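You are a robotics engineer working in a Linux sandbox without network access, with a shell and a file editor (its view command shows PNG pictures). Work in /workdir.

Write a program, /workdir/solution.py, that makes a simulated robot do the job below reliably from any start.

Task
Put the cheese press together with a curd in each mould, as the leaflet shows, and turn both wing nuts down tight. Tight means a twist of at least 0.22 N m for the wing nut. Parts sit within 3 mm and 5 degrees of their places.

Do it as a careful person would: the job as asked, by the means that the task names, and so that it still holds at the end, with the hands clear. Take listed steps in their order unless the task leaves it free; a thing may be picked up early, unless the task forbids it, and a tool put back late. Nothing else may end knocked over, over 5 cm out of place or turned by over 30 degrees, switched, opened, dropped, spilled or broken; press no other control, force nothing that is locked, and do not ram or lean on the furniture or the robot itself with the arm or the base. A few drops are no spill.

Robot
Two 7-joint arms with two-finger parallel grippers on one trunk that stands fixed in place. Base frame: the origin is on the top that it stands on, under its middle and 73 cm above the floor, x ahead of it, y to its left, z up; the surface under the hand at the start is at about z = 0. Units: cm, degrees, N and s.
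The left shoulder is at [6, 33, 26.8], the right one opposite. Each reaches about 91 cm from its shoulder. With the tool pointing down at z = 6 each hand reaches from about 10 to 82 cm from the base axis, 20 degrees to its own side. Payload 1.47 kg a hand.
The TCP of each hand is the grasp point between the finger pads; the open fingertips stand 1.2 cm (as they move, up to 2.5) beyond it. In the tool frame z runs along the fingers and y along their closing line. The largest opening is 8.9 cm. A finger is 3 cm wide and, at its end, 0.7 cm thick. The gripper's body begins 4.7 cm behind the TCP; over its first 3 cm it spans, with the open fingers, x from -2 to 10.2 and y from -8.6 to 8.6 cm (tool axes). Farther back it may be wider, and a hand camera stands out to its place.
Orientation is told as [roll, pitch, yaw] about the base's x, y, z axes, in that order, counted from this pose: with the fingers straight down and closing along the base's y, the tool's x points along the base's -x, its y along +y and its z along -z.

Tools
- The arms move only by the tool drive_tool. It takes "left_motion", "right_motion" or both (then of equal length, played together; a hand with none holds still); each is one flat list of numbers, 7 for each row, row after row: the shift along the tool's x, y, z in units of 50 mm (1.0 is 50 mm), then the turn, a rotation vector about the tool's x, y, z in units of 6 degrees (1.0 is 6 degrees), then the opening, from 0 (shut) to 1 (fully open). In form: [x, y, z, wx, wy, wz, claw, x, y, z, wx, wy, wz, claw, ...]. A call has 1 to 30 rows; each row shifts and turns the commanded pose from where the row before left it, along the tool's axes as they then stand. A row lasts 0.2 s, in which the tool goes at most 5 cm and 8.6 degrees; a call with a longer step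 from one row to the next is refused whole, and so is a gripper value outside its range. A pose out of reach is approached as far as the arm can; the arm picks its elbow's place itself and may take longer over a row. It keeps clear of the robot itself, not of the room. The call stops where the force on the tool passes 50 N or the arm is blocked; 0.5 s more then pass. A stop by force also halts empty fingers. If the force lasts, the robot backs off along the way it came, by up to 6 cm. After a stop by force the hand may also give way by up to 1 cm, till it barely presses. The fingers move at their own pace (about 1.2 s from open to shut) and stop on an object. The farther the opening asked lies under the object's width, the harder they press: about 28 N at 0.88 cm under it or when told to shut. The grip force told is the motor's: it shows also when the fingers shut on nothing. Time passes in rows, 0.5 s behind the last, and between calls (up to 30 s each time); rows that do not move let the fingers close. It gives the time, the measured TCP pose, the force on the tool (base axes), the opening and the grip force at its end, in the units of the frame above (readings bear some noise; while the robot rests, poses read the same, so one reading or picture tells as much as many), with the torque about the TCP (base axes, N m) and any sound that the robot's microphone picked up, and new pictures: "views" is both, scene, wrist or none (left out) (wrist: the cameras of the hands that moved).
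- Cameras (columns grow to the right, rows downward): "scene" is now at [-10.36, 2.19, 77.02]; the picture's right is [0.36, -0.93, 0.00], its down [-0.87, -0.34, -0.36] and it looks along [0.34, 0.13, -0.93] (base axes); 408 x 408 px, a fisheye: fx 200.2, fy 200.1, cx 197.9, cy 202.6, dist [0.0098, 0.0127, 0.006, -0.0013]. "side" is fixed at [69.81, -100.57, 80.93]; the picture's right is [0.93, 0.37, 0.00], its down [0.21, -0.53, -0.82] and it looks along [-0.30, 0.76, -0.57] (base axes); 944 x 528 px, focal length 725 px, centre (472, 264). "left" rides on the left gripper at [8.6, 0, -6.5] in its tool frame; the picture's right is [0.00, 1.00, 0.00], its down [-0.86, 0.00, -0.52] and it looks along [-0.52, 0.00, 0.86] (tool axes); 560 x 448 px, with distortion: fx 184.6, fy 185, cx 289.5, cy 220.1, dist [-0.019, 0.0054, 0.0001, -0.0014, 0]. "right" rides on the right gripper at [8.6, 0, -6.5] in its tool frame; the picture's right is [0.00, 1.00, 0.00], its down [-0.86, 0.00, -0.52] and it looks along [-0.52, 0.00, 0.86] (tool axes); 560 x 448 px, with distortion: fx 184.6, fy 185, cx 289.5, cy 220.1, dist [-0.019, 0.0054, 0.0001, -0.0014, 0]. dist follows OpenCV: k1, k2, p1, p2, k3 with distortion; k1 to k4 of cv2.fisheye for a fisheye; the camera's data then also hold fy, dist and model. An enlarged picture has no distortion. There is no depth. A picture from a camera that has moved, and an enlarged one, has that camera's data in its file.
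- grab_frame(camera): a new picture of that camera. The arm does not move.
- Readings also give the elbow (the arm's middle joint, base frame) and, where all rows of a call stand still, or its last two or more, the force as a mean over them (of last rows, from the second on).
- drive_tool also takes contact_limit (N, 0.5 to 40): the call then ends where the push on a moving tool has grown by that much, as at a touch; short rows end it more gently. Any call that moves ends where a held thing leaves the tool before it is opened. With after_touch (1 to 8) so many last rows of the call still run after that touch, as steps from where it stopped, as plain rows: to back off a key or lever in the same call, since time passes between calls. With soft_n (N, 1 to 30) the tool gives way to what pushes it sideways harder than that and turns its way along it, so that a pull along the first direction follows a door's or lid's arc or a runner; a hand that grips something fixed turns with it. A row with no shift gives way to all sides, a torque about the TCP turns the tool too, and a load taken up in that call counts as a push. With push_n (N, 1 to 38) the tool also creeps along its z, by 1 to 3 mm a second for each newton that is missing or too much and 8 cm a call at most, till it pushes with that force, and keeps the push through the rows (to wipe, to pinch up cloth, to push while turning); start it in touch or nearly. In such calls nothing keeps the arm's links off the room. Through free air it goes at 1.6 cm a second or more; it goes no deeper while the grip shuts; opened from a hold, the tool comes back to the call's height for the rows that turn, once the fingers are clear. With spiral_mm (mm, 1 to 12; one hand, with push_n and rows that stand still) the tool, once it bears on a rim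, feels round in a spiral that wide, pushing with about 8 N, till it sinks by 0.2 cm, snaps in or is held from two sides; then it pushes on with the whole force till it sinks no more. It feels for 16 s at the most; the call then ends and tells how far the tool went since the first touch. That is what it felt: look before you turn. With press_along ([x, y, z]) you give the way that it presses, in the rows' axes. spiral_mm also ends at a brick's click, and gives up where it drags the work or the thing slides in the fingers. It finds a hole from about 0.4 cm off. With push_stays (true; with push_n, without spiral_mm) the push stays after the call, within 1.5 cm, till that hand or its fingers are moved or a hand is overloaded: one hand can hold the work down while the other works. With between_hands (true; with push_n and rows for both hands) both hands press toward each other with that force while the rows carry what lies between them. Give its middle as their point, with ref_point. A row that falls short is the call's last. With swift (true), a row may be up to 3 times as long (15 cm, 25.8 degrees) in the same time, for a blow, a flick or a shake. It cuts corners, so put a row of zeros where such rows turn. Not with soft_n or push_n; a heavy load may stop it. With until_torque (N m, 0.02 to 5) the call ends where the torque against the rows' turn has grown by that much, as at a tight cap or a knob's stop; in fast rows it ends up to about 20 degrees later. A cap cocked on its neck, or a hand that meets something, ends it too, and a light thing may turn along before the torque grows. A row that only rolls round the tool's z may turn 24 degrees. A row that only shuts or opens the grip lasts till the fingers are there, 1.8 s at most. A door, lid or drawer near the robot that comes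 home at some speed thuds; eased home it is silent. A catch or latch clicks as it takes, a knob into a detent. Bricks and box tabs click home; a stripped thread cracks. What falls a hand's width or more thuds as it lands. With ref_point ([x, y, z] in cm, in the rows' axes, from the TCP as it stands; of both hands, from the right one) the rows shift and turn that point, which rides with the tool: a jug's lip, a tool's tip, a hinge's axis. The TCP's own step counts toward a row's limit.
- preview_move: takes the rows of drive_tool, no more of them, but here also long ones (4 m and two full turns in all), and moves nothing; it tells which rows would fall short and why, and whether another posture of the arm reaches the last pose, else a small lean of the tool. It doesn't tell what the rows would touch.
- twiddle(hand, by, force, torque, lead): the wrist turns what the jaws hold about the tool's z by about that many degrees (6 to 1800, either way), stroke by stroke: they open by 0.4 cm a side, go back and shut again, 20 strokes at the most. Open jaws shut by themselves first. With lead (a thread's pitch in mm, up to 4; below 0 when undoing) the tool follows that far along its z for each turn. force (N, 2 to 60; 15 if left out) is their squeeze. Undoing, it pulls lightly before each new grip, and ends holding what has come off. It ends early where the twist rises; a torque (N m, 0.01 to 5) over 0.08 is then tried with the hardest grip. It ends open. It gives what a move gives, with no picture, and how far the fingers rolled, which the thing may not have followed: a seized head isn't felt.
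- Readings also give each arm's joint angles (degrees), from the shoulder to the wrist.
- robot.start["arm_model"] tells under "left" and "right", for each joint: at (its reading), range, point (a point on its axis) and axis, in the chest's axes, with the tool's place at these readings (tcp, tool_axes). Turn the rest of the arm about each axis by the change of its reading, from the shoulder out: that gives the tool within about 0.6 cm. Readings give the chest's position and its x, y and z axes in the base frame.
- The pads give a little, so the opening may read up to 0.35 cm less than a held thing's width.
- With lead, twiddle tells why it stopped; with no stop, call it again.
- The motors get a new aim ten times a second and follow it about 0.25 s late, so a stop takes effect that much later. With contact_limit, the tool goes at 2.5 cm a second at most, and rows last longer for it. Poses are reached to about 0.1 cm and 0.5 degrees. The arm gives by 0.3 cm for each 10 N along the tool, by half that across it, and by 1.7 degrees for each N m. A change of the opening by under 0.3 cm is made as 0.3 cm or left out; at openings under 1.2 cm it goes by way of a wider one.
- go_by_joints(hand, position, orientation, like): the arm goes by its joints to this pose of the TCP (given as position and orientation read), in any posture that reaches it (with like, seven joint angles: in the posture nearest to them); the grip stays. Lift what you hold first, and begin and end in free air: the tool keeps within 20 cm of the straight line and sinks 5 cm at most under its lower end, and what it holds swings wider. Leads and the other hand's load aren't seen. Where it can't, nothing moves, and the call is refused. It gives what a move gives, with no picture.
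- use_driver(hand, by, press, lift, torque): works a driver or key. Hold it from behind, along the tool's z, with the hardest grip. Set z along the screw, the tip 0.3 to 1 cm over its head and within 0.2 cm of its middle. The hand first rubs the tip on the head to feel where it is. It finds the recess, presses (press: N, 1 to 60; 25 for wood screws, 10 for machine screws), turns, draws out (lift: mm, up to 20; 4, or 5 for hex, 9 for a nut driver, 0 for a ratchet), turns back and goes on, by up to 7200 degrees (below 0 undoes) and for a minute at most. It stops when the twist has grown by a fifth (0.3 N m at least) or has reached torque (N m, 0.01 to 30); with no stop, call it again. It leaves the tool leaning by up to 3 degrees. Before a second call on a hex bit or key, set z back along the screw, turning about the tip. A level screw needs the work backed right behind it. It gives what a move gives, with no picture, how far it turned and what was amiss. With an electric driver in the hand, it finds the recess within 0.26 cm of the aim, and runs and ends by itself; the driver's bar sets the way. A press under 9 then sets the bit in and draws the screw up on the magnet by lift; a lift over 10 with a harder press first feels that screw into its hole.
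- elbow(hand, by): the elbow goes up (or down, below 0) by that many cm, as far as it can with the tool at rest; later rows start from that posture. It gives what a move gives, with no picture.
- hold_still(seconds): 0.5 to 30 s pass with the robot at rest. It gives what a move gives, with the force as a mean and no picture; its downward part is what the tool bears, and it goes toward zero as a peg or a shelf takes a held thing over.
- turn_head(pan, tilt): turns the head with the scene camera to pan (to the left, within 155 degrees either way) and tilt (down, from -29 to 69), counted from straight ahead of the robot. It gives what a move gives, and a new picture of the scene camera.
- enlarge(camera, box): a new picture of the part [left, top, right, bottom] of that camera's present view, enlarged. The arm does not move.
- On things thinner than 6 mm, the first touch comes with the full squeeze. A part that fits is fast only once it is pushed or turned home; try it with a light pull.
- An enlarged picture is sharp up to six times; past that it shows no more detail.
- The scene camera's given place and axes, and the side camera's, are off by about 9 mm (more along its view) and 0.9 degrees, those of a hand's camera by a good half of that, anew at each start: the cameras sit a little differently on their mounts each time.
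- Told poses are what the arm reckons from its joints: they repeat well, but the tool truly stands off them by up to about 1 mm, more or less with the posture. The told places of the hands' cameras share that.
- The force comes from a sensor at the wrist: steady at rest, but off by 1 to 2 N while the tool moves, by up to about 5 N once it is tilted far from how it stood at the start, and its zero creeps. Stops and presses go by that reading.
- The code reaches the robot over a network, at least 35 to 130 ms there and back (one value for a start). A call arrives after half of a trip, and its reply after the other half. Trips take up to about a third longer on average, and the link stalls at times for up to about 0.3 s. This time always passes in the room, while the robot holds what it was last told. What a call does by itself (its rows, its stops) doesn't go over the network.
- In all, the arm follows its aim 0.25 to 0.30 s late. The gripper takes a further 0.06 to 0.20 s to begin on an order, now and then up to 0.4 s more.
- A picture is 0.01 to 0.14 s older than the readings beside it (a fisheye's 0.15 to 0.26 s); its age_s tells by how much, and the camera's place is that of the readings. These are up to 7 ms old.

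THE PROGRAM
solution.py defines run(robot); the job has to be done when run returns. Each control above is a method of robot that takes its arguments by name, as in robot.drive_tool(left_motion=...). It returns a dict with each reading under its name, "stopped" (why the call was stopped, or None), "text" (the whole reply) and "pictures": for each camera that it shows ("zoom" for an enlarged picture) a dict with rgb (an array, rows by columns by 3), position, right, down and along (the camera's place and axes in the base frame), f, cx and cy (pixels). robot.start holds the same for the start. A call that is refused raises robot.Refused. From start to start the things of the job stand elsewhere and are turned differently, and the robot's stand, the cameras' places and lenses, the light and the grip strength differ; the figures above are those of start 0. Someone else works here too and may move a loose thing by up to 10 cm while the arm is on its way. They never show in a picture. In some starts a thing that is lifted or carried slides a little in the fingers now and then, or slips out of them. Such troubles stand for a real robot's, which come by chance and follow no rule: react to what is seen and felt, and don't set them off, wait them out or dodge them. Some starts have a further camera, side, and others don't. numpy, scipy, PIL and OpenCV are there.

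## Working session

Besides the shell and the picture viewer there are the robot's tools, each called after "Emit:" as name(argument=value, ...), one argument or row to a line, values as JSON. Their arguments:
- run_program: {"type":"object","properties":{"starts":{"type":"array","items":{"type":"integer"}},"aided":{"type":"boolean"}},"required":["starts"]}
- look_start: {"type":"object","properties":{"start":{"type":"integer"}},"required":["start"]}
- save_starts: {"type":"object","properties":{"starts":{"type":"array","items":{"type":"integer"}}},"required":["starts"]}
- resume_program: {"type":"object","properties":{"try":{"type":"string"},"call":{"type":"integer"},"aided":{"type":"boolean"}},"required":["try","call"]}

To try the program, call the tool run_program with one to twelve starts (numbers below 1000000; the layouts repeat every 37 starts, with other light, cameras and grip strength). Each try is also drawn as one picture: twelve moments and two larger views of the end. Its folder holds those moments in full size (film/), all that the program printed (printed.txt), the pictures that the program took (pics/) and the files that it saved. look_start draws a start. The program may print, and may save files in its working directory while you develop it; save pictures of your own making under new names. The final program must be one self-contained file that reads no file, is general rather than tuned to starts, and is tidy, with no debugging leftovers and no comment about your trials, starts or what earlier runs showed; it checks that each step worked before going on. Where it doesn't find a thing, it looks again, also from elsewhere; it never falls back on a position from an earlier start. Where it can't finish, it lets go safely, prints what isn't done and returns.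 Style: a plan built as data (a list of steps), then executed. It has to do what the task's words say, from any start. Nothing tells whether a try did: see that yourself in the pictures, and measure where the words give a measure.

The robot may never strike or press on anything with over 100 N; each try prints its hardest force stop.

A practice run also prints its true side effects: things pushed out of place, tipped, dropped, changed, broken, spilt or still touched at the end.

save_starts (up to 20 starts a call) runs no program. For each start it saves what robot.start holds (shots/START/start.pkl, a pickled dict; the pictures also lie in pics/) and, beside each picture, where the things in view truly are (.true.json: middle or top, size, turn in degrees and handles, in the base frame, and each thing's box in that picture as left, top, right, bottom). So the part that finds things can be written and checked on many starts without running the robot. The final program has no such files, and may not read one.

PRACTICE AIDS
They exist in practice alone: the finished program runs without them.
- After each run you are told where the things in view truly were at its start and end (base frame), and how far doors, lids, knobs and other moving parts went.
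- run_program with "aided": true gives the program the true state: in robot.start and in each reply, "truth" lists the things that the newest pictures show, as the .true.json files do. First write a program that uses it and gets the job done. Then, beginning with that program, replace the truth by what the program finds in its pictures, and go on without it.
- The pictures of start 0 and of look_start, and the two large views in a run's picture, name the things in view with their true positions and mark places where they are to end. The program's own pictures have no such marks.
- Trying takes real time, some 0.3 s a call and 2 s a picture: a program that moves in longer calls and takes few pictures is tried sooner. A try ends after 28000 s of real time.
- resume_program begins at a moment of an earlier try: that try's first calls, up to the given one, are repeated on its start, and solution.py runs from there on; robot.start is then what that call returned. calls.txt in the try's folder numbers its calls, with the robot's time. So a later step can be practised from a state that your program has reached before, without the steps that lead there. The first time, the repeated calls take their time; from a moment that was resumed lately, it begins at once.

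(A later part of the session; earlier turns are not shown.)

```bash
cd /workdir; wc -l src/*.py dev/*.py; cat src/a_geometry.py src/b_kit.py
```

```text
   184 src/a_geometry.py
   150 src/b_kit.py
   145 src/c_fit.py
   221 src/d_find.py
   164 src/e_arm.py
   168 src/f_grasp.py
   356 src/g_work.py
    21 src/h_plan.py
    22 dev/cal0.py
    44 dev/cal1.py
    31 dev/col.py
     8 dev/data.py
    20 dev/det.py
    20 dev/devcam.py
    30 dev/dims.py
    40 dev/e1.py
    41 dev/e2.py
    39 dev/e3.py
    58 dev/explib.py
    33 dev/hooks.py
    31 dev/m2.py
     7 dev/m3.py
    26 dev/m4.py
    55 dev/meas.py
    11 dev/mont.py
    22 dev/off.py
    11 dev/ov.py
    20 dev/plan_test.py
     9 dev/r1.py
     7 dev/truth.py
  1994 total
"""Puts the cheese press together as its leaflet shows and turns both wing nuts down tight.

Units are cm, degrees and N. A pose is a 4 x 4 matrix in the robot's base frame.
"""
import functools
import heapq
import itertools
from dataclasses import dataclass

import cv2
import numpy as np
from scipy import ndimage
from scipy.optimize import least_squares
from scipy.spatial import ConvexHull
from scipy.spatial.transform import Rotation

# ---------------------------------------------------------------- geometry

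X, Y, Z = np.eye(3)


def turn(vector):
    """Rotation matrix (or matrices) of a rotation vector in degrees."""
    return Rotation.from_rotvec(vector, degrees=True).as_matrix()


def turn_vector(matrix):
    return Rotation.from_matrix(matrix).as_rotvec(degrees=True)


def pose(place=(0, 0, 0), axes=np.eye(3)):
    result = np.eye(4)
    result[:3, :3], result[:3, 3] = axes, place
    return result


def spin(vector):
    return pose(axes=turn(vector))


def inverse(frame):
    return pose(-frame[:3, :3].T @ frame[:3, 3], frame[:3, :3].T)


def carry(frame, points):
    return np.asarray(points) @ frame[:3, :3].T + frame[:3, 3]


def unit(vectors):
    return vectors / np.maximum(np.linalg.norm(vectors, axis=-1, keepdims=True), 1e-12)


def wrap(angle):
    return (angle + 180) % 360 - 180


def heading(vector):
    return np.degrees(np.arctan2(vector[1], vector[0]))


def swing(start, end):
    """Rotation vector of the shortest turn that takes one direction to another."""
    axis = np.cross(start, end)
    return unit(axis) * np.degrees(np.arctan2(np.linalg.norm(axis), np.dot(start, end)))


def lean(frame):
    """Angle between a frame's z and the vertical."""
    return np.degrees(np.arccos(np.clip(frame[2, 2], -1, 1)))


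def differences(frames):
    """Shift and turn from each pose to the next, in the axes of the former."""
    steps = np.linalg.inv(frames[:-1]) @ frames[1:]
    return np.c_[steps[:, :3, 3], turn_vector(steps[:, :3, :3])]


class Convex:
    """The convex hull of some corners, less some convex holes."""

    def __init__(self, corners, holes=()):
        self.corners, self.holes = np.asarray(corners, float), holes
        planes = np.unique(ConvexHull(self.corners).equations.round(6), axis=0)
        self.normals, self.offsets = planes[:, :3].T, planes[:, 3]

    def distance(self, points):
        gap = (points @ self.normals + self.offsets).max(-1)
        for hole in self.holes:
            gap = np.maximum(gap, -hole.distance(points))
        return gap

    def span(self, points, rays, grow):
        """How far along each ray it enters and leaves the hull."""
        height = points @ self.normals + self.offsets - grow
        slope = rays @ self.normals
        slope[np.abs(slope) < 1e-9] = 1e-9
        crossing = -height / slope
        return (np.maximum(np.where(slope < 0, crossing, -1e9).max(1), 0),
                np.minimum(np.where(slope > 0, crossing, 1e9).min(1), 1))

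    def hides(self, points, eye, grow):
        rays = eye - points
        enter, leave = self.span(points, rays, grow)
        hidden = leave > enter
        for hole in self.holes:
            hole_enter, hole_leave = hole.span(points, rays, -grow)
            hidden &= (hole_enter > enter) | (hole_leave < leave)
        return hidden


def box(xs, ys, zs, holes=()):
    return Convex(list(itertools.product(xs, ys, zs)), holes)


def circle(radius, z, x=0.0, count=24):
    angle = np.arange(count + 1) * 2 * np.pi / count
    return np.c_[x + radius * np.cos(angle), radius * np.sin(angle), np.full(count + 1, z)]


def drum(radius, low, high, x=0.0, holes=()):
    return Convex(np.r_[circle(radius, low, x), circle(radius, high, x)], holes)


def rectangle(half_x, half_y, z, x=0.0):
    return np.array([[x + a * half_x, b * half_y, z] for a, b in ((1, 1), (-1, 1), (-1, -1), (1, -1), (1, 1))])


class Shape:
    """A rigid thing: its solids, and the edges that show in a picture.

    paths are polylines, rings are (radius, z, x) and walls are upright cylinders (radius, low, high, x).
    """

    def __init__(self, solids, paths=(), rings=(), walls=(), step=0.5):
        self.solids = solids
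        points, tangents, radii = [np.zeros((0, 3))], [np.zeros((0, 3))], []

        def add_line(start, end, radius):
            count = max(1, round(np.linalg.norm(end - start) / step))
            points.append(start + np.outer((np.arange(count) + 0.5) / count, end - start))
            tangents.append(np.tile(unit(end - start), (count, 1)))
            radii.extend([radius] * count)

        for path in paths:
            for start, end in zip(path, path[1:]):
                add_line(start, end, 0)
        for radius, z, x in rings:
            ring = circle(radius, z, x, max(16, round(2 * np.pi * radius / step)))[:-1]
            points.append(ring)
            tangents.append(unit(np.cross(Z, ring - x * X)))
            radii.extend([0] * len(ring))
        for radius, low, high, x in walls:
            for side in (-1, 1):
                add_line(np.array([x, 0, low]), np.array([x, 0, high]), side * radius)
        self.points, self.tangents, self.radii = np.vstack(points), np.vstack(tangents), np.array(radii)
        self.corners = np.vstack([solid.corners for solid in solids])
        self.middle = (self.corners.min(0) + self.corners.max(0)) / 2
        self.reach = np.linalg.norm(self.corners - self.middle, axis=1).max()

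    def outline(self, eye):
        """The edge points, with those of the walls put on their silhouettes as seen from eye."""
        toward = (eye - self.points) * [1, 1, 0]
        share = np.clip(self.radii / np.maximum(np.linalg.norm(toward, axis=1), 1e-6), -1, 1)[:, None]
        toward = unit(toward)
        return self.points + self.radii[:, None] * (share * toward + np.sqrt(1 - share ** 2) * np.cross(Z, toward))

    def distance(self, points):
        return np.min([solid.distance(points) for solid in self.solids], axis=0)

    def hides(self, points, eye, grow):
        return np.any([solid.hides(points, eye, grow) for solid in self.solids], axis=0)

    def layer(self, inner, outer, count):
        """Points that lie between two distances from the surface."""
        low, high = self.corners.min(0) - outer, self.corners.max(0) + outer
        points = np.random.default_rng(0).uniform(low, high, (60000, 3))
        gap = self.distance(points)
        return points[(gap > inner) & (gap < outer)][:count]

    def probes(self):
        """A few points within the shape, a few just outside it, and a few on its edges."""
        edges = self.points[self.radii == 0]
        return self.layer(-1.0, -0.03, 90), self.layer(0.5, 1.1, 90), edges[::max(1, len(edges) // 50)]


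# ---------------------------------------------------------------- the kit and the hand
# A part's origin is the middle of its underside; its x runs along its length.

RODS, MOULDS = (-14.2, 14.2), (0.0, -6.7, 6.7)
BASE_TOP, RECESS_FLOOR, ROD_TOP = 2.5, 2.0, 18.45
MAT_HALF, MAT_TOP = (43, 16), 1.0
DOWN = np.diag([-1.0, 1.0, -1.0])
FULL_OPENING = 8.9


def slab(half_x, half_y, height, holes=()):
    return box((-half_x, half_x), (-half_y, half_y), (0, height), holes)


def base_shape():
    recess = box((-11.9, 11.9), (-5.17, 5.17), (RECESS_FLOOR, 4))
    return Shape([slab(16.5, 6.5, BASE_TOP, [recess]), *(drum(0.4, BASE_TOP, ROD_TOP - 0.1, x) for x in RODS)],
                 [rectangle(16.5, 6.5, BASE_TOP), rectangle(16.5, 6.5, 0), rectangle(11.9, 5.17, BASE_TOP)],
                 [(radius, z, x) for x in RODS for radius, z in ((0.3, ROD_TOP), (0.4, ROD_TOP - 0.15))],
                 [(0.4, 8, ROD_TOP - 0.15, x) for x in RODS])


def pan_shape():
    return Shape([slab(11.75, 5, 2, [box((-11.45, 11.45), (-4.7, 4.7), (0.3, 3))])],
                 [rectangle(11.75, 5, 2), rectangle(11.75, 5, 0), rectangle(11.45, 4.7, 2)])


def holder_shape():
    tabs = (-10.68, 10.68)
    return Shape([slab(11.25, 4.5, 1, [drum(3, -1, 2, x) for x in MOULDS]),
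                  *(box((x - 0.45, x + 0.45), (-2.5, 2.5), (1, 3.4)) for x in tabs)],
                 [rectangle(11.25, 4.5, 1), rectangle(11.25, 4.5, 0), *(rectangle(0.45, 2.5, 3.4, x) for x in tabs)],
                 [(3, z, x) for x in MOULDS for z in (0, 1)])


def bar_shape(half_width, height, holes):
    return Shape([slab(16, half_width, height, [drum(radius, -1, height + 1, x) for radius, x in holes])],
                 [rectangle(16, half_width, z) for z in (0, height)],
                 [(radius, z, x) for radius, x in holes for z in (0, height)])


def tube_shape(radius, bore, height, floor=-1.0, step=0.4):
    rings = [(radius, 0, 0), (radius, height, 0), (bore, height, 0)] + [(bore, 0, 0)] * (floor < 0)
    return Shape([drum(radius, 0, height, 0, [drum(bore, floor, height + 1)])], [], rings,
                 [(radius, 0, height, 0)], step)


def curd_shape():
    rings = [(2.0, 0.02, 0), (2.35, 0.4, 0), (2.35, 3.8, 0), (2.0, 4.18, 0)]
    return Shape([Convex(np.vstack([circle(*ring) for ring in rings]))], [], rings, [(2.35, 0.4, 3.8, 0)], 0.4)


def plunger_shape():
    return Shape([drum(2.45, 0, 1.4), Convex(np.r_[circle(0.8, 1.4), circle(0.8, 6.8), circle(0.5, 7.2)])], [],
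                 [(2.45, 0.1, 0), (2.45, 1.4, 0), (0.8, 6.8, 0), (0.5, 7.2, 0)],
                 [(2.45, 0.1, 1.4, 0), (0.8, 2.2, 6.8, 0)], 0.4)


def nut_shape():
    wing = np.array([(0.75, 0.24), (1.81, 0.52), (2.3, 1.32), (2.2, 2.2), (1.51, 2.28), (0.75, 1.28)])
    faces = [[np.c_[side * wing[:, 0], np.full(6, y), wing[:, 1]] for y in (-0.13, 0.13)] for side in (-1, 1)]
    return Shape([drum(0.86, 0, 1.23, 0, [drum(0.41, -1, 2)]), *(Convex(np.vstack(pair)) for pair in faces)],
                 faces[0] + faces[1], [(radius, z, 0) for radius in (0.86, 0.41) for z in (0, 1.23)],
                 [(0.86, 0, 1.23, 0)], 0.2)


@dataclass(frozen=True)
class Pinch:
    """A place to take a part by. The fingers close along the part's y, or along its x if crosswise."""
    middle: tuple
    width: float
    depths: tuple                       # how far past the middle the fingertips may go, best first
    pitches: tuple = (0,)               # how far the hand may lean about the closing line
    crosswise: bool = False


@dataclass(frozen=True, eq=False)
class Kind:
    name: str
    shape: Shape
    colour: str = ""
    count: int = 1
    pinches: tuple = ()
    round: bool = False                 # the same however it is turned about its z
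    flips: bool = False                 # the same upside down
    drop: float = 0.0                   # how far above its seat it may be let go


ANY_PITCH = (0, 15, 30, 45, 55)
MAT = Kind("mat", Shape([slab(*MAT_HALF, MAT_TOP)], [rectangle(*MAT_HALF, MAT_TOP)], step=1.0))
BASE = Kind("base", base_shape(), "brown")
PAN = Kind("pan", pan_shape(), "blue", 1, (Pinch((0, 4.85, 1.4), 0.3, (0.6, 0.3)),), drop=0.4)
HOLDER = Kind("mould holder", holder_shape(), "pale", 1,
              (Pinch((0, 0, 0.6), 8.2, (0.35,), crosswise=True), Pinch((3.35, 0, 0.6), 1.5, (0.35,), crosswise=True)))
MOULD = Kind("mould", tube_shape(2.9, 2.6, 6.5, 0.3), "grey", 3, (Pinch((0, 0, 4.8), 5.8, (1.2, 0.5), ANY_PITCH),), True)
CURD = Kind("curd", curd_shape(), "cream", 3, (Pinch((0, 0, 3.2), 4.7, (0.5,), ANY_PITCH),), True, True, 3.9)
PLUNGER = Kind("plunger", plunger_shape(), "pale", 3, (Pinch((0, 0, 5.5), 1.6, (1.0, 0.4), ANY_PITCH),), True)
SPACER = Kind("spacer", tube_shape(1.0, 0.45, 8), "red", 2, (Pinch((0, 0, 7), 2.0, (0.7, 0.3), ANY_PITCH),),
              True, True, 3.6)
GUIDE_BAR = Kind("guide bar", bar_shape(2.0, 1.4, [(0.47, x) for x in RODS] + [(0.95, x) for x in MOULDS]), "pale", 1,
                 (Pinch((0, 0, 0.7), 4.0, (0.45, 0.0, -0.2)),), flips=True)
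PRESS_BAR = Kind("press bar", bar_shape(1.6, 1.8, [(0.47, x) for x in RODS]), "dark", 1,
                 (Pinch((0, 0, 0.9), 3.2, (0.6, 0.1, -0.2)),), flips=True)
WASHER = Kind("washer", tube_shape(1.4, 0.45, 0.5, step=0.25), "grey", 2,
              (Pinch((0, 0, 0.25), 2.8, (0.5, 0.13), (0, 15)),), True, True, 0.9)
NUT = Kind("wing nut", nut_shape(), "brass", 2, (Pinch((0, 0, 1.5), 4.6, (0.9, 0.4), (0, 45), True),))
PARTS = (PAN, HOLDER, GUIDE_BAR, PRESS_BAR, MOULD, CURD, PLUNGER, SPACER, NUT, WASHER)

# To keep clear of: the robot's columns, the idle hand, and the leaflet on its stand (in the mat's frame).
COLUMN = Kind("column", Shape([drum(6.8, 0, 22)]))
IDLE_HAND = Kind("hand", Shape([drum(12, -3, 35)]))
LEAFLET = Kind("leaflet", Shape([Convex([(x, y, z) for x in (-20, 24) for y, z in ((-17.3, 0), (-40, 0), (-32.7, 27))])]))

CAMERA = pose((8.6, 0, -6.5), turn(Y * -31.13) @ turn(Z * 90))


def fingertip(opening):
    """How far beyond the TCP the fingers end; they swing on links."""
    return np.sqrt(5.5 ** 2 - (opening / 2 - 0.9) ** 2) - 3.0


def block_surface(near, far, step):
    """Points all over the block between two rectangles (x from, x to, y from, y to, z)."""
    sizes = np.maximum(near[1] - near[0], far[1] - far[0]), max(near[3] - near[2], far[3] - far[2]), near[4] - far[4]
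    grid = np.array(list(itertools.product(*(np.linspace(0, 1, 1 + int(np.ceil(size / step))) for size in sizes))))
    u, v, w = grid[((grid == 0) | (grid == 1)).any(1)].T
    x0, x1, y0, y1, z = (np.outer(1 - w, near) + np.outer(w, far)).T
    return np.c_[x0 + u * (x1 - x0), y0 + v * (y1 - y0), z]


@functools.cache
def hand_model(opening):
    """The gripper in its tool frame: its shape, points on it, and the room that each point needs."""
    pad, tip = opening / 2, fingertip(opening)
    elbow = 4.8 + 0.85 * pad
    finger = [((-1.5, 1.5, pad, pad + 0.65, tip), (-1.5, 1.5, pad, pad + 0.65, tip - 3.8), 0.5, 0.0),
              ((-1, 1, pad, pad + 1.25, tip - 1.4), (-1.3, 1.3, pad, pad + 1.6, tip - 4.3), 0.7, 0.1),
              ((-0.8, 0.8, pad, pad + 2, tip - 4), (-0.8, 0.8, 2, elbow, -6), 0.7, 0.3),
              ((-0.8, 0.8, 4, elbow, -6), (-0.8, 0.8, 4, 5, -9), 0.7, 0.3)]
    blocks = [(block_surface(near, far, step) * [1, side, 1], room) for near, far, step, room in finger
              for side in (-1, 1)]
    blocks += [(block_surface(near, far, 0.9), 0.4) for near, far in (
        ((-2, 2.7, -5.1, 5.1, -4.7), (-3.75, 3.75, -5.1, 5.1, -15)),
        ((-5.5, -3, -1.6, 1.6, -7.5), (-5.5, -3, -1.6, 1.6, -11.5)))]
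    shape = Shape([Convex(points) for points, _ in blocks])
    blocks += [(block_surface((7.2, 10.9, -1.5, 1.5, -5.4), (3, 10.9, -1.5, 1.5, -12), 0.9), 0.4),
               (np.outer(np.arange(-18, -29, -2), Z), 5.5)]
    return shape, np.vstack([points for points, _ in blocks]), np.concatenate([[room] * len(p) for p, room in blocks])
```

```bash
cd /workdir; cat src/e_arm.py src/f_grasp.py
```

```text
# ---------------------------------------------------------------- arms

class Trouble(Exception):
    """Something did not go as planned; the step may be tried again."""


class Lost(Trouble):
    """A thing has to be looked for, first near the place where it was last known."""

    def __init__(self, message, thing):
        super().__init__(message)
        self.kind, self.place = thing.kind, thing.middle


class Link:
    """The robot, and its newest readings."""

    def __init__(self, robot):
        self.robot, self.reply = robot, robot.start

    def call(self, control, **arguments):
        self.reply = getattr(self.robot, control)(**arguments)
        return self.reply["stopped"]


class Arm:
    """One arm with its gripper and camera.

    Its moves are laid out in coordinates of its own: distance and bearing from the shoulder, height,
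    the tool's swing from the vertical (two numbers) and the wrist's twist.
    """

    TWIST_LIMIT = 155

    def __init__(self, link, name):
        self.link, self.name = link, name
        self.side = 1 if name == "left" else -1
        self.shoulder = np.array([6, 33 * self.side, 26.8])
        self.correction = np.eye(4)
        self.lens = link.robot.start["pictures"][name]
        self.bias = View(self.lens, self.correction, self.side).tool[:3, 3] - self.read("position")
        self.aim, self.claw = self.pose, FULL_OPENING
        self.rest = self.frame(np.array([32, 55 * self.side, 38, 0, 0, 35 * self.side]))

    def read(self, what):
        return np.array(self.link.reply[f"{self.name}_{what}"], float)

    @property
    def pose(self):
        axes = Rotation.from_euler("xyz", self.read("orientation"), degrees=True).as_matrix() @ DOWN
        return pose(self.read("position") + self.bias, axes)

    def coordinates(self, frame):
        away = frame[:2, 3] - self.shoulder[:2]
        tilt = swing(Z, -frame[:3, 2])
        twist = wrap(heading(turn(-tilt) @ frame[:3, 0]) - heading(away))
        return np.array([np.hypot(*away), heading(away), frame[2, 3], tilt[0], tilt[1], twist])

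    def frame(self, coordinates):
        distance, bearing, height, *tilt, twist = coordinates
        place = self.shoulder * [1, 1, 0] + turn(Z * bearing) @ X * distance + Z * height
        return pose(place, turn([*tilt, 0]) @ turn(Z * (bearing + twist + 180)) @ DOWN)

    def between(self, start, end, step, turn_step=8.0):
        """The poses that lead from one pose to another; a long way bends round the shoulder."""
        first, last = self.coordinates(start), self.coordinates(end)
        if abs(first[5]) > self.TWIST_LIMIT + 10:
            wrist = self.side * self.read("joint angles")[6]
            first[5] = wrist + wrap(first[5] - wrist)
        if abs(last[5]) > self.TWIST_LIMIT + 10:
            last[5] = first[5] + wrap(last[5] - first[5])
        straight = np.linalg.norm(end[:3, 3] - start[:3, 3]) < 12

        def sample(count):
            shares = np.arange(count + 1) / count
            frames = np.array([self.frame(first + share * (last - first)) for share in shares])
            if straight:
                frames[:, :3, 3] = start[:3, 3] + np.outer(shares, end[:3, 3] - start[:3, 3])
            return frames

        shifts, turns = np.linalg.norm(differences(sample(10)).reshape(-1, 2, 3), axis=2).max(0)
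        return list(sample(int(np.ceil(10.3 * max(shifts / step, turns / turn_step, 0.01))))[1:])

    def path(self, way, step, turn_step=8.0, pause=1):
        frames = [self.aim]
        for target in way:
            if not np.allclose(target, frames[-1], atol=1e-4):
                frames += [frames[-1]] * pause * (len(frames) > 1) + self.between(frames[-1], target, step, turn_step)
        return frames

    def rows(self, frames, claw):
        steps = differences(np.array(frames)) / [5, 5, 5, 6, 6, 6]
        return {f"{self.name}_motion": np.c_[steps, np.full(len(steps), claw / FULL_OPENING)].ravel().tolist()}

    def follow(self, frames, **options):
        """Drives along poses that begin with the present aim. Returns whether a touch asked for ended it."""
        for first in range(0, len(frames) - 1, 30):
            piece = frames[first:first + 31]
            stopped = self.link.call("drive_tool", **self.rows(piece, self.claw), **options)
            miss = differences(np.array([piece[-1], self.pose]))[0]
            short = np.linalg.norm(miss[:3]) > 1.5 or np.linalg.norm(miss[3:]) > 6
            self.aim = self.pose if stopped or short or "push_n" in options else piece[-1]
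            if stopped and options:
                return True
            if stopped or short and "push_n" not in options:
                raise Trouble(f"the {self.name} hand did not get there: {stopped or 'it fell short'}")
        return False

    def move(self, *way, step=4.5, **options):
        return self.follow(self.path(way, step), **options)

    def grip(self, opening):
        self.claw = min(max(opening, 0), FULL_OPENING)
        self.follow([self.aim] * 2)

    def untangle(self):
        """Goes to rest by the joints, in the arm's natural posture."""
        angles = Rotation.from_matrix(self.rest[:3, :3] @ DOWN).as_euler("xyz", degrees=True)
        self.link.call("go_by_joints", hand=self.name, position=self.rest[:3, 3].tolist(), orientation=angles.tolist(),
                       like=[-55, -35, 0, 125, 0, 90, 35])
        self.aim = self.pose

    def may_reach(self, frame):
        """A quick test that rules out poses beyond this arm, and those that would stretch it straight."""
        along = frame[:3, 2]
        flange = frame[:3, 3] - 24.7 * along - self.shoulder
        outward = unit(flange * [1, 1, 0])
        wrist = flange - 7.6 * unit(outward - along * (outward @ along))
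        distance, bearing, *_, twist = self.coordinates(frame)
        return (abs(twist) <= self.TWIST_LIMIT and np.hypot(*flange[:2]) > 17 and np.linalg.norm(wrist) < 62.5
                and distance > 8 and abs(bearing) < 125)

    def reaches(self, *way):
        if not all(map(self.may_reach, way)):
            return False
        for coarseness in (1, 2, 4, 8):
            frames = self.path(way, 8 * coarseness, 20 * coarseness, pause=0)
            if len(frames) <= 31:
                break
        try:
            return len(frames) < 2 or "fall short" not in self.link.robot.preview_move(**self.rows(frames, self.claw))["text"]
        except self.link.robot.Refused:
            return False

    def viewpoint(self, target, bearing, down, distance, above=15):
        """The tool pose that has the camera look at a target, which then shows above the picture's middle."""
        axes = turn(Z * bearing) @ turn(Y * (down - 58.9 - above)) @ DOWN
        eye = target - distance * turn(Z * bearing) @ turn(Y * down) @ X
        return pose(eye - axes @ CAMERA[:3, 3], axes)

    def picture(self, points):
        """An enlarged picture that takes in these points, as far as the camera does."""
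        local = carry(inverse(self.pose @ CAMERA @ self.correction), points)
        pixels = local[:, :2] / np.maximum(local[:, 2:], 0.5) * self.lens["f"] + [self.lens["cx"], self.lens["cy"]]
        limit = np.array(self.lens["rgb"].shape[1::-1])
        low, high = np.clip(pixels.min(0), 0, limit), np.clip(pixels.max(0), 0, limit)
        half = limit * np.clip(((high - low) / limit).max() / 2, 1 / 12, 0.49)
        middle = np.clip((low + high) / 2, half, limit - half)
        reply = self.link.robot.enlarge(camera=self.name, box=np.r_[middle - half, middle + half].tolist())
        view = View(reply["pictures"]["zoom"], self.correction, self.side)
        view.hand = [(hand_model(round(float(self.read("opening")), 1))[0], view.tool, 0.12)]
        return view


# ---------------------------------------------------------------- choosing a grasp

STANDOFF = 9.0          # how far behind a grasp the hand stops to look
RELEASE_SLACK = 0.45    # how far each finger opens to let go


def raised(frame, height):
    return pose(Z * height) @ frame


def backed(frame, distance):
    return frame @ pose(-Z * distance)


class Bench:
    """What is known to be on the table."""

    def __init__(self, mat):
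        self.mat = Thing(MAT, mat)
        self.fixtures = [Thing(LEAFLET, mat), *(Thing(COLUMN, pose((x, y, 0))) for x, y in ((0, 0), (6, 33), (6, -33)))]
        self.things = []

    def loose(self, kind):
        return [thing for thing in self.things if thing.kind is kind and not thing.placed]

    def besides(self, *left_out):
        return [thing for thing in self.things + self.fixtures if thing not in left_out]

    def gap(self, points, room, obstacles):
        """The smallest gap, up to 2 cm, between points that need some room and the obstacles."""
        room = np.broadcast_to(room, points.shape[:-1]).ravel()
        points = points.reshape(-1, 3)
        near_low, near_high = points - room[:, None] - 2, points + room[:, None] + 2
        lowest, highest, smallest = near_low.min(0), near_high.max(0), 2.0
        for thing in obstacles:
            corners = carry(thing.pose, thing.kind.shape.corners)
            low, high = corners.min(0), corners.max(0)
            if (lowest < high).all() and (highest > low).all():
                near = ((near_low < high) & (near_high > low)).all(1)
                smallest = min(smallest, (thing.distance(points[near]) - room[near]).min(initial=2))
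        return smallest

    def hand_gap(self, frames, opening, obstacles):
        """The same for the hand in some poses; below zero also if it would touch the mat or the table."""
        _, points, room = hand_model(round(opening, 1))
        points = np.array([carry(frame, points) for frame in frames])
        if (points[0, :, 2] - room - floor_under(self.mat, points[0])).min() < 0.07:
            return -1.0
        return self.gap(points, room, obstacles)

    def free_spots(self, thing, near):
        """Upright poses on the mat with room all round, the ones nearest a place first."""
        shape, others = thing.kind.shape, self.besides(thing)
        spots = []
        for x, y in itertools.product(np.arange(-38, 39, 2.0), np.arange(-12, 13, 2.0)):
            spot = self.mat.pose @ pose((x, y, MAT_TOP))
            outline = carry(spot, shape.probes[1])
            around = spot[:3, 3] + circle(5, 0.5)
            if floor_under(self.mat, np.r_[outline, around]).all() and self.gap(np.r_[outline, around], 0, others) > 1:
                open_air = min(other.distance(spot[None, :3, 3] + Z)[0] for other in others)
                spots.append((np.linalg.norm(spot[:3, 3] - near) - 3 * min(open_air, 12), spot))
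        chosen = []
        for _, spot in sorted(spots, key=lambda entry: entry[0]):
            if all(np.linalg.norm(spot[:3, 3] - other[:3, 3]) > 7 for other in chosen):
                chosen.append(spot)
        return chosen[:3]


@dataclass
class Grasp:
    cost: float
    arm: Arm
    thing: Thing
    pinch: Pinch
    hold: np.ndarray        # the part's pose in the tool frame
    opening: float
    taken: np.ndarray       # the turn onto itself by which the part's pose is counted when it is taken...
    put: np.ndarray         # ... and the turn of the goal by which it is put down
    drop: float


@functools.cache
def holds(kind):
    """The ways to hold a part, cheapest first: (cost, pinch, the tool's pose in the part's frame)."""
    found = []
    for rank, pinch in enumerate(kind.pinches):
        for pitch in {sign * pitch for pitch in pinch.pitches for sign in (-1, 1)}:
            for (order, depth), about, aside in itertools.product(
                    enumerate(pinch.depths), (0,) if kind.round else (0, 180), (0, -0.8, 0.8) if abs(pitch) > 40 else (0,)):
                tool = (pose(pinch.middle) @ spin(Z * (about + 90 * pinch.crosswise)) @ spin(Y * pitch)
                        @ pose(axes=DOWN) @ pose((aside, 0, depth - fingertip(pinch.width))))
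                found.append((2 * rank + 0.06 * abs(pitch) + 0.6 * order + 0.5 * abs(aside), pinch, tool))
    return sorted(found, key=lambda entry: entry[0])


def symmetries(kind, frame):
    """The turns of a part onto itself that are worth trying, if it stands so."""
    level = heading(frame[2, :2]) if kind.round and lean(frame) > 2 else 0
    turns = [spin(Z * (level + angle)) for angle in range(0, 360, 15 if kind.round else 180)]
    if kind.flips and lean(frame) > 45:
        over = pose(kind.shape.middle) @ spin(X * 180) @ pose(-kind.shape.middle)
        turns += [one @ over for one in turns]
    return turns


def posture_cost(arm, tool):
    distance, *_, tilt_x, tilt_y, twist = arm.coordinates(tool)
    return 0.03 * np.hypot(tilt_x, tilt_y) + 0.6 * (twist / 150) ** 4 + 0.03 * max(0, distance - 45)


def ways_to_take(bench, arms, thing, pinch, tool):
    """For each arm, the ways in which it can close on a part with this hold: (cost, symmetry, opening)."""
    ways, others = {arm: [] for arm in arms}, bench.besides(thing)
    for symmetry in symmetries(thing.kind, thing.pose):
        at = thing.pose @ symmetry @ tool
        able = [arm for arm in arms if at[2, 2] < -0.5 and arm.may_reach(at) and arm.may_reach(backed(at, STANDOFF))]
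        if not able or bench.hand_gap([at], pinch.width, others) < 0.05:
            continue
        for slack in (0.9, 0.5):
            opening = min(pinch.width + 2 * slack, FULL_OPENING)
            approach = [backed(at, distance) for distance in (0, 1.2, 3, 6, STANDOFF)]
            gap = bench.hand_gap(approach, opening, others)
            if gap > 0.15 and bench.hand_gap(approach[:2], opening, [thing]) > 0.1:
                for arm in able:
                    cost = posture_cost(arm, at) + 2 * max(0, 1.2 - gap) + 0.9 - slack + 2 * abs(at[2, 1])
                    ways[arm].append((cost, symmetry, opening))
                break
    return ways


def ways_to_put(bench, arms, thing, pinch, tool, goal, rise, most_drop):
    """For each arm, the ways in which it can leave a part at a goal: (cost, symmetry, drop)."""
    ways, others = {arm: [] for arm in arms}, bench.besides(thing)
    opening = min(pinch.width + 2 * RELEASE_SLACK, FULL_OPENING)
    for symmetry in symmetries(thing.kind, goal):
        at = goal @ symmetry @ tool
        able = [arm for arm in arms if at[2, 2] < -0.5 and arm.may_reach(at) and arm.may_reach(raised(at, rise))]
        if not able or bench.hand_gap([raised(at, most_drop)], opening, others) < 0.12:
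            continue
        drop = next((drop for drop in np.r_[np.arange(0, most_drop, 0.15), most_drop]
                     if all(bench.hand_gap([raised(at, drop)], width, others) > 0.12 for width in (pinch.width, opening))), None)
        if drop is not None:
            gap = bench.hand_gap([raised(at, drop + up) for up in (1.2, 3, 5, 7.5, 10, 13)], opening, others)
            for arm in able * (gap > 0.2):
                ways[arm].append((posture_cost(arm, at) + 2 * max(0, 1.2 - gap) + 0.4 * drop, symmetry, drop))
    return ways


def grasps(bench, arms, thing, goal, rise, most_drop):
    """Grasps that bring a thing to a goal from rise above it without a collision, cheapest first."""
    found = []
    for base_cost, pinch, tool in holds(thing.kind):
        found.sort(key=lambda grasp: grasp.cost)
        while found and found[0].cost < base_cost + 2.5:
            yield found.pop(0)
        takes = ways_to_take(bench, arms, thing, pinch, tool)
        able = [arm for arm in arms if takes[arm]]
        puts = ways_to_put(bench, able, thing, pinch, tool, goal, rise, most_drop) if able else {}
        for arm in able:
            pairs = []
            for (take_cost, taken, opening), (put_cost, put, drop) in itertools.product(takes[arm], puts[arm]):
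                twist = wrap(heading((thing.pose @ taken)[:3, 1]) - heading((goal @ put)[:3, 1]))
                pairs.append(Grasp(base_cost + take_cost + put_cost + abs(twist) / 400, arm, thing, pinch,
                                   inverse(tool), opening, taken, put, drop))
            found += sorted(pairs, key=lambda grasp: grasp.cost)[:12:4]
    yield from sorted(found, key=lambda grasp: grasp.cost)
```

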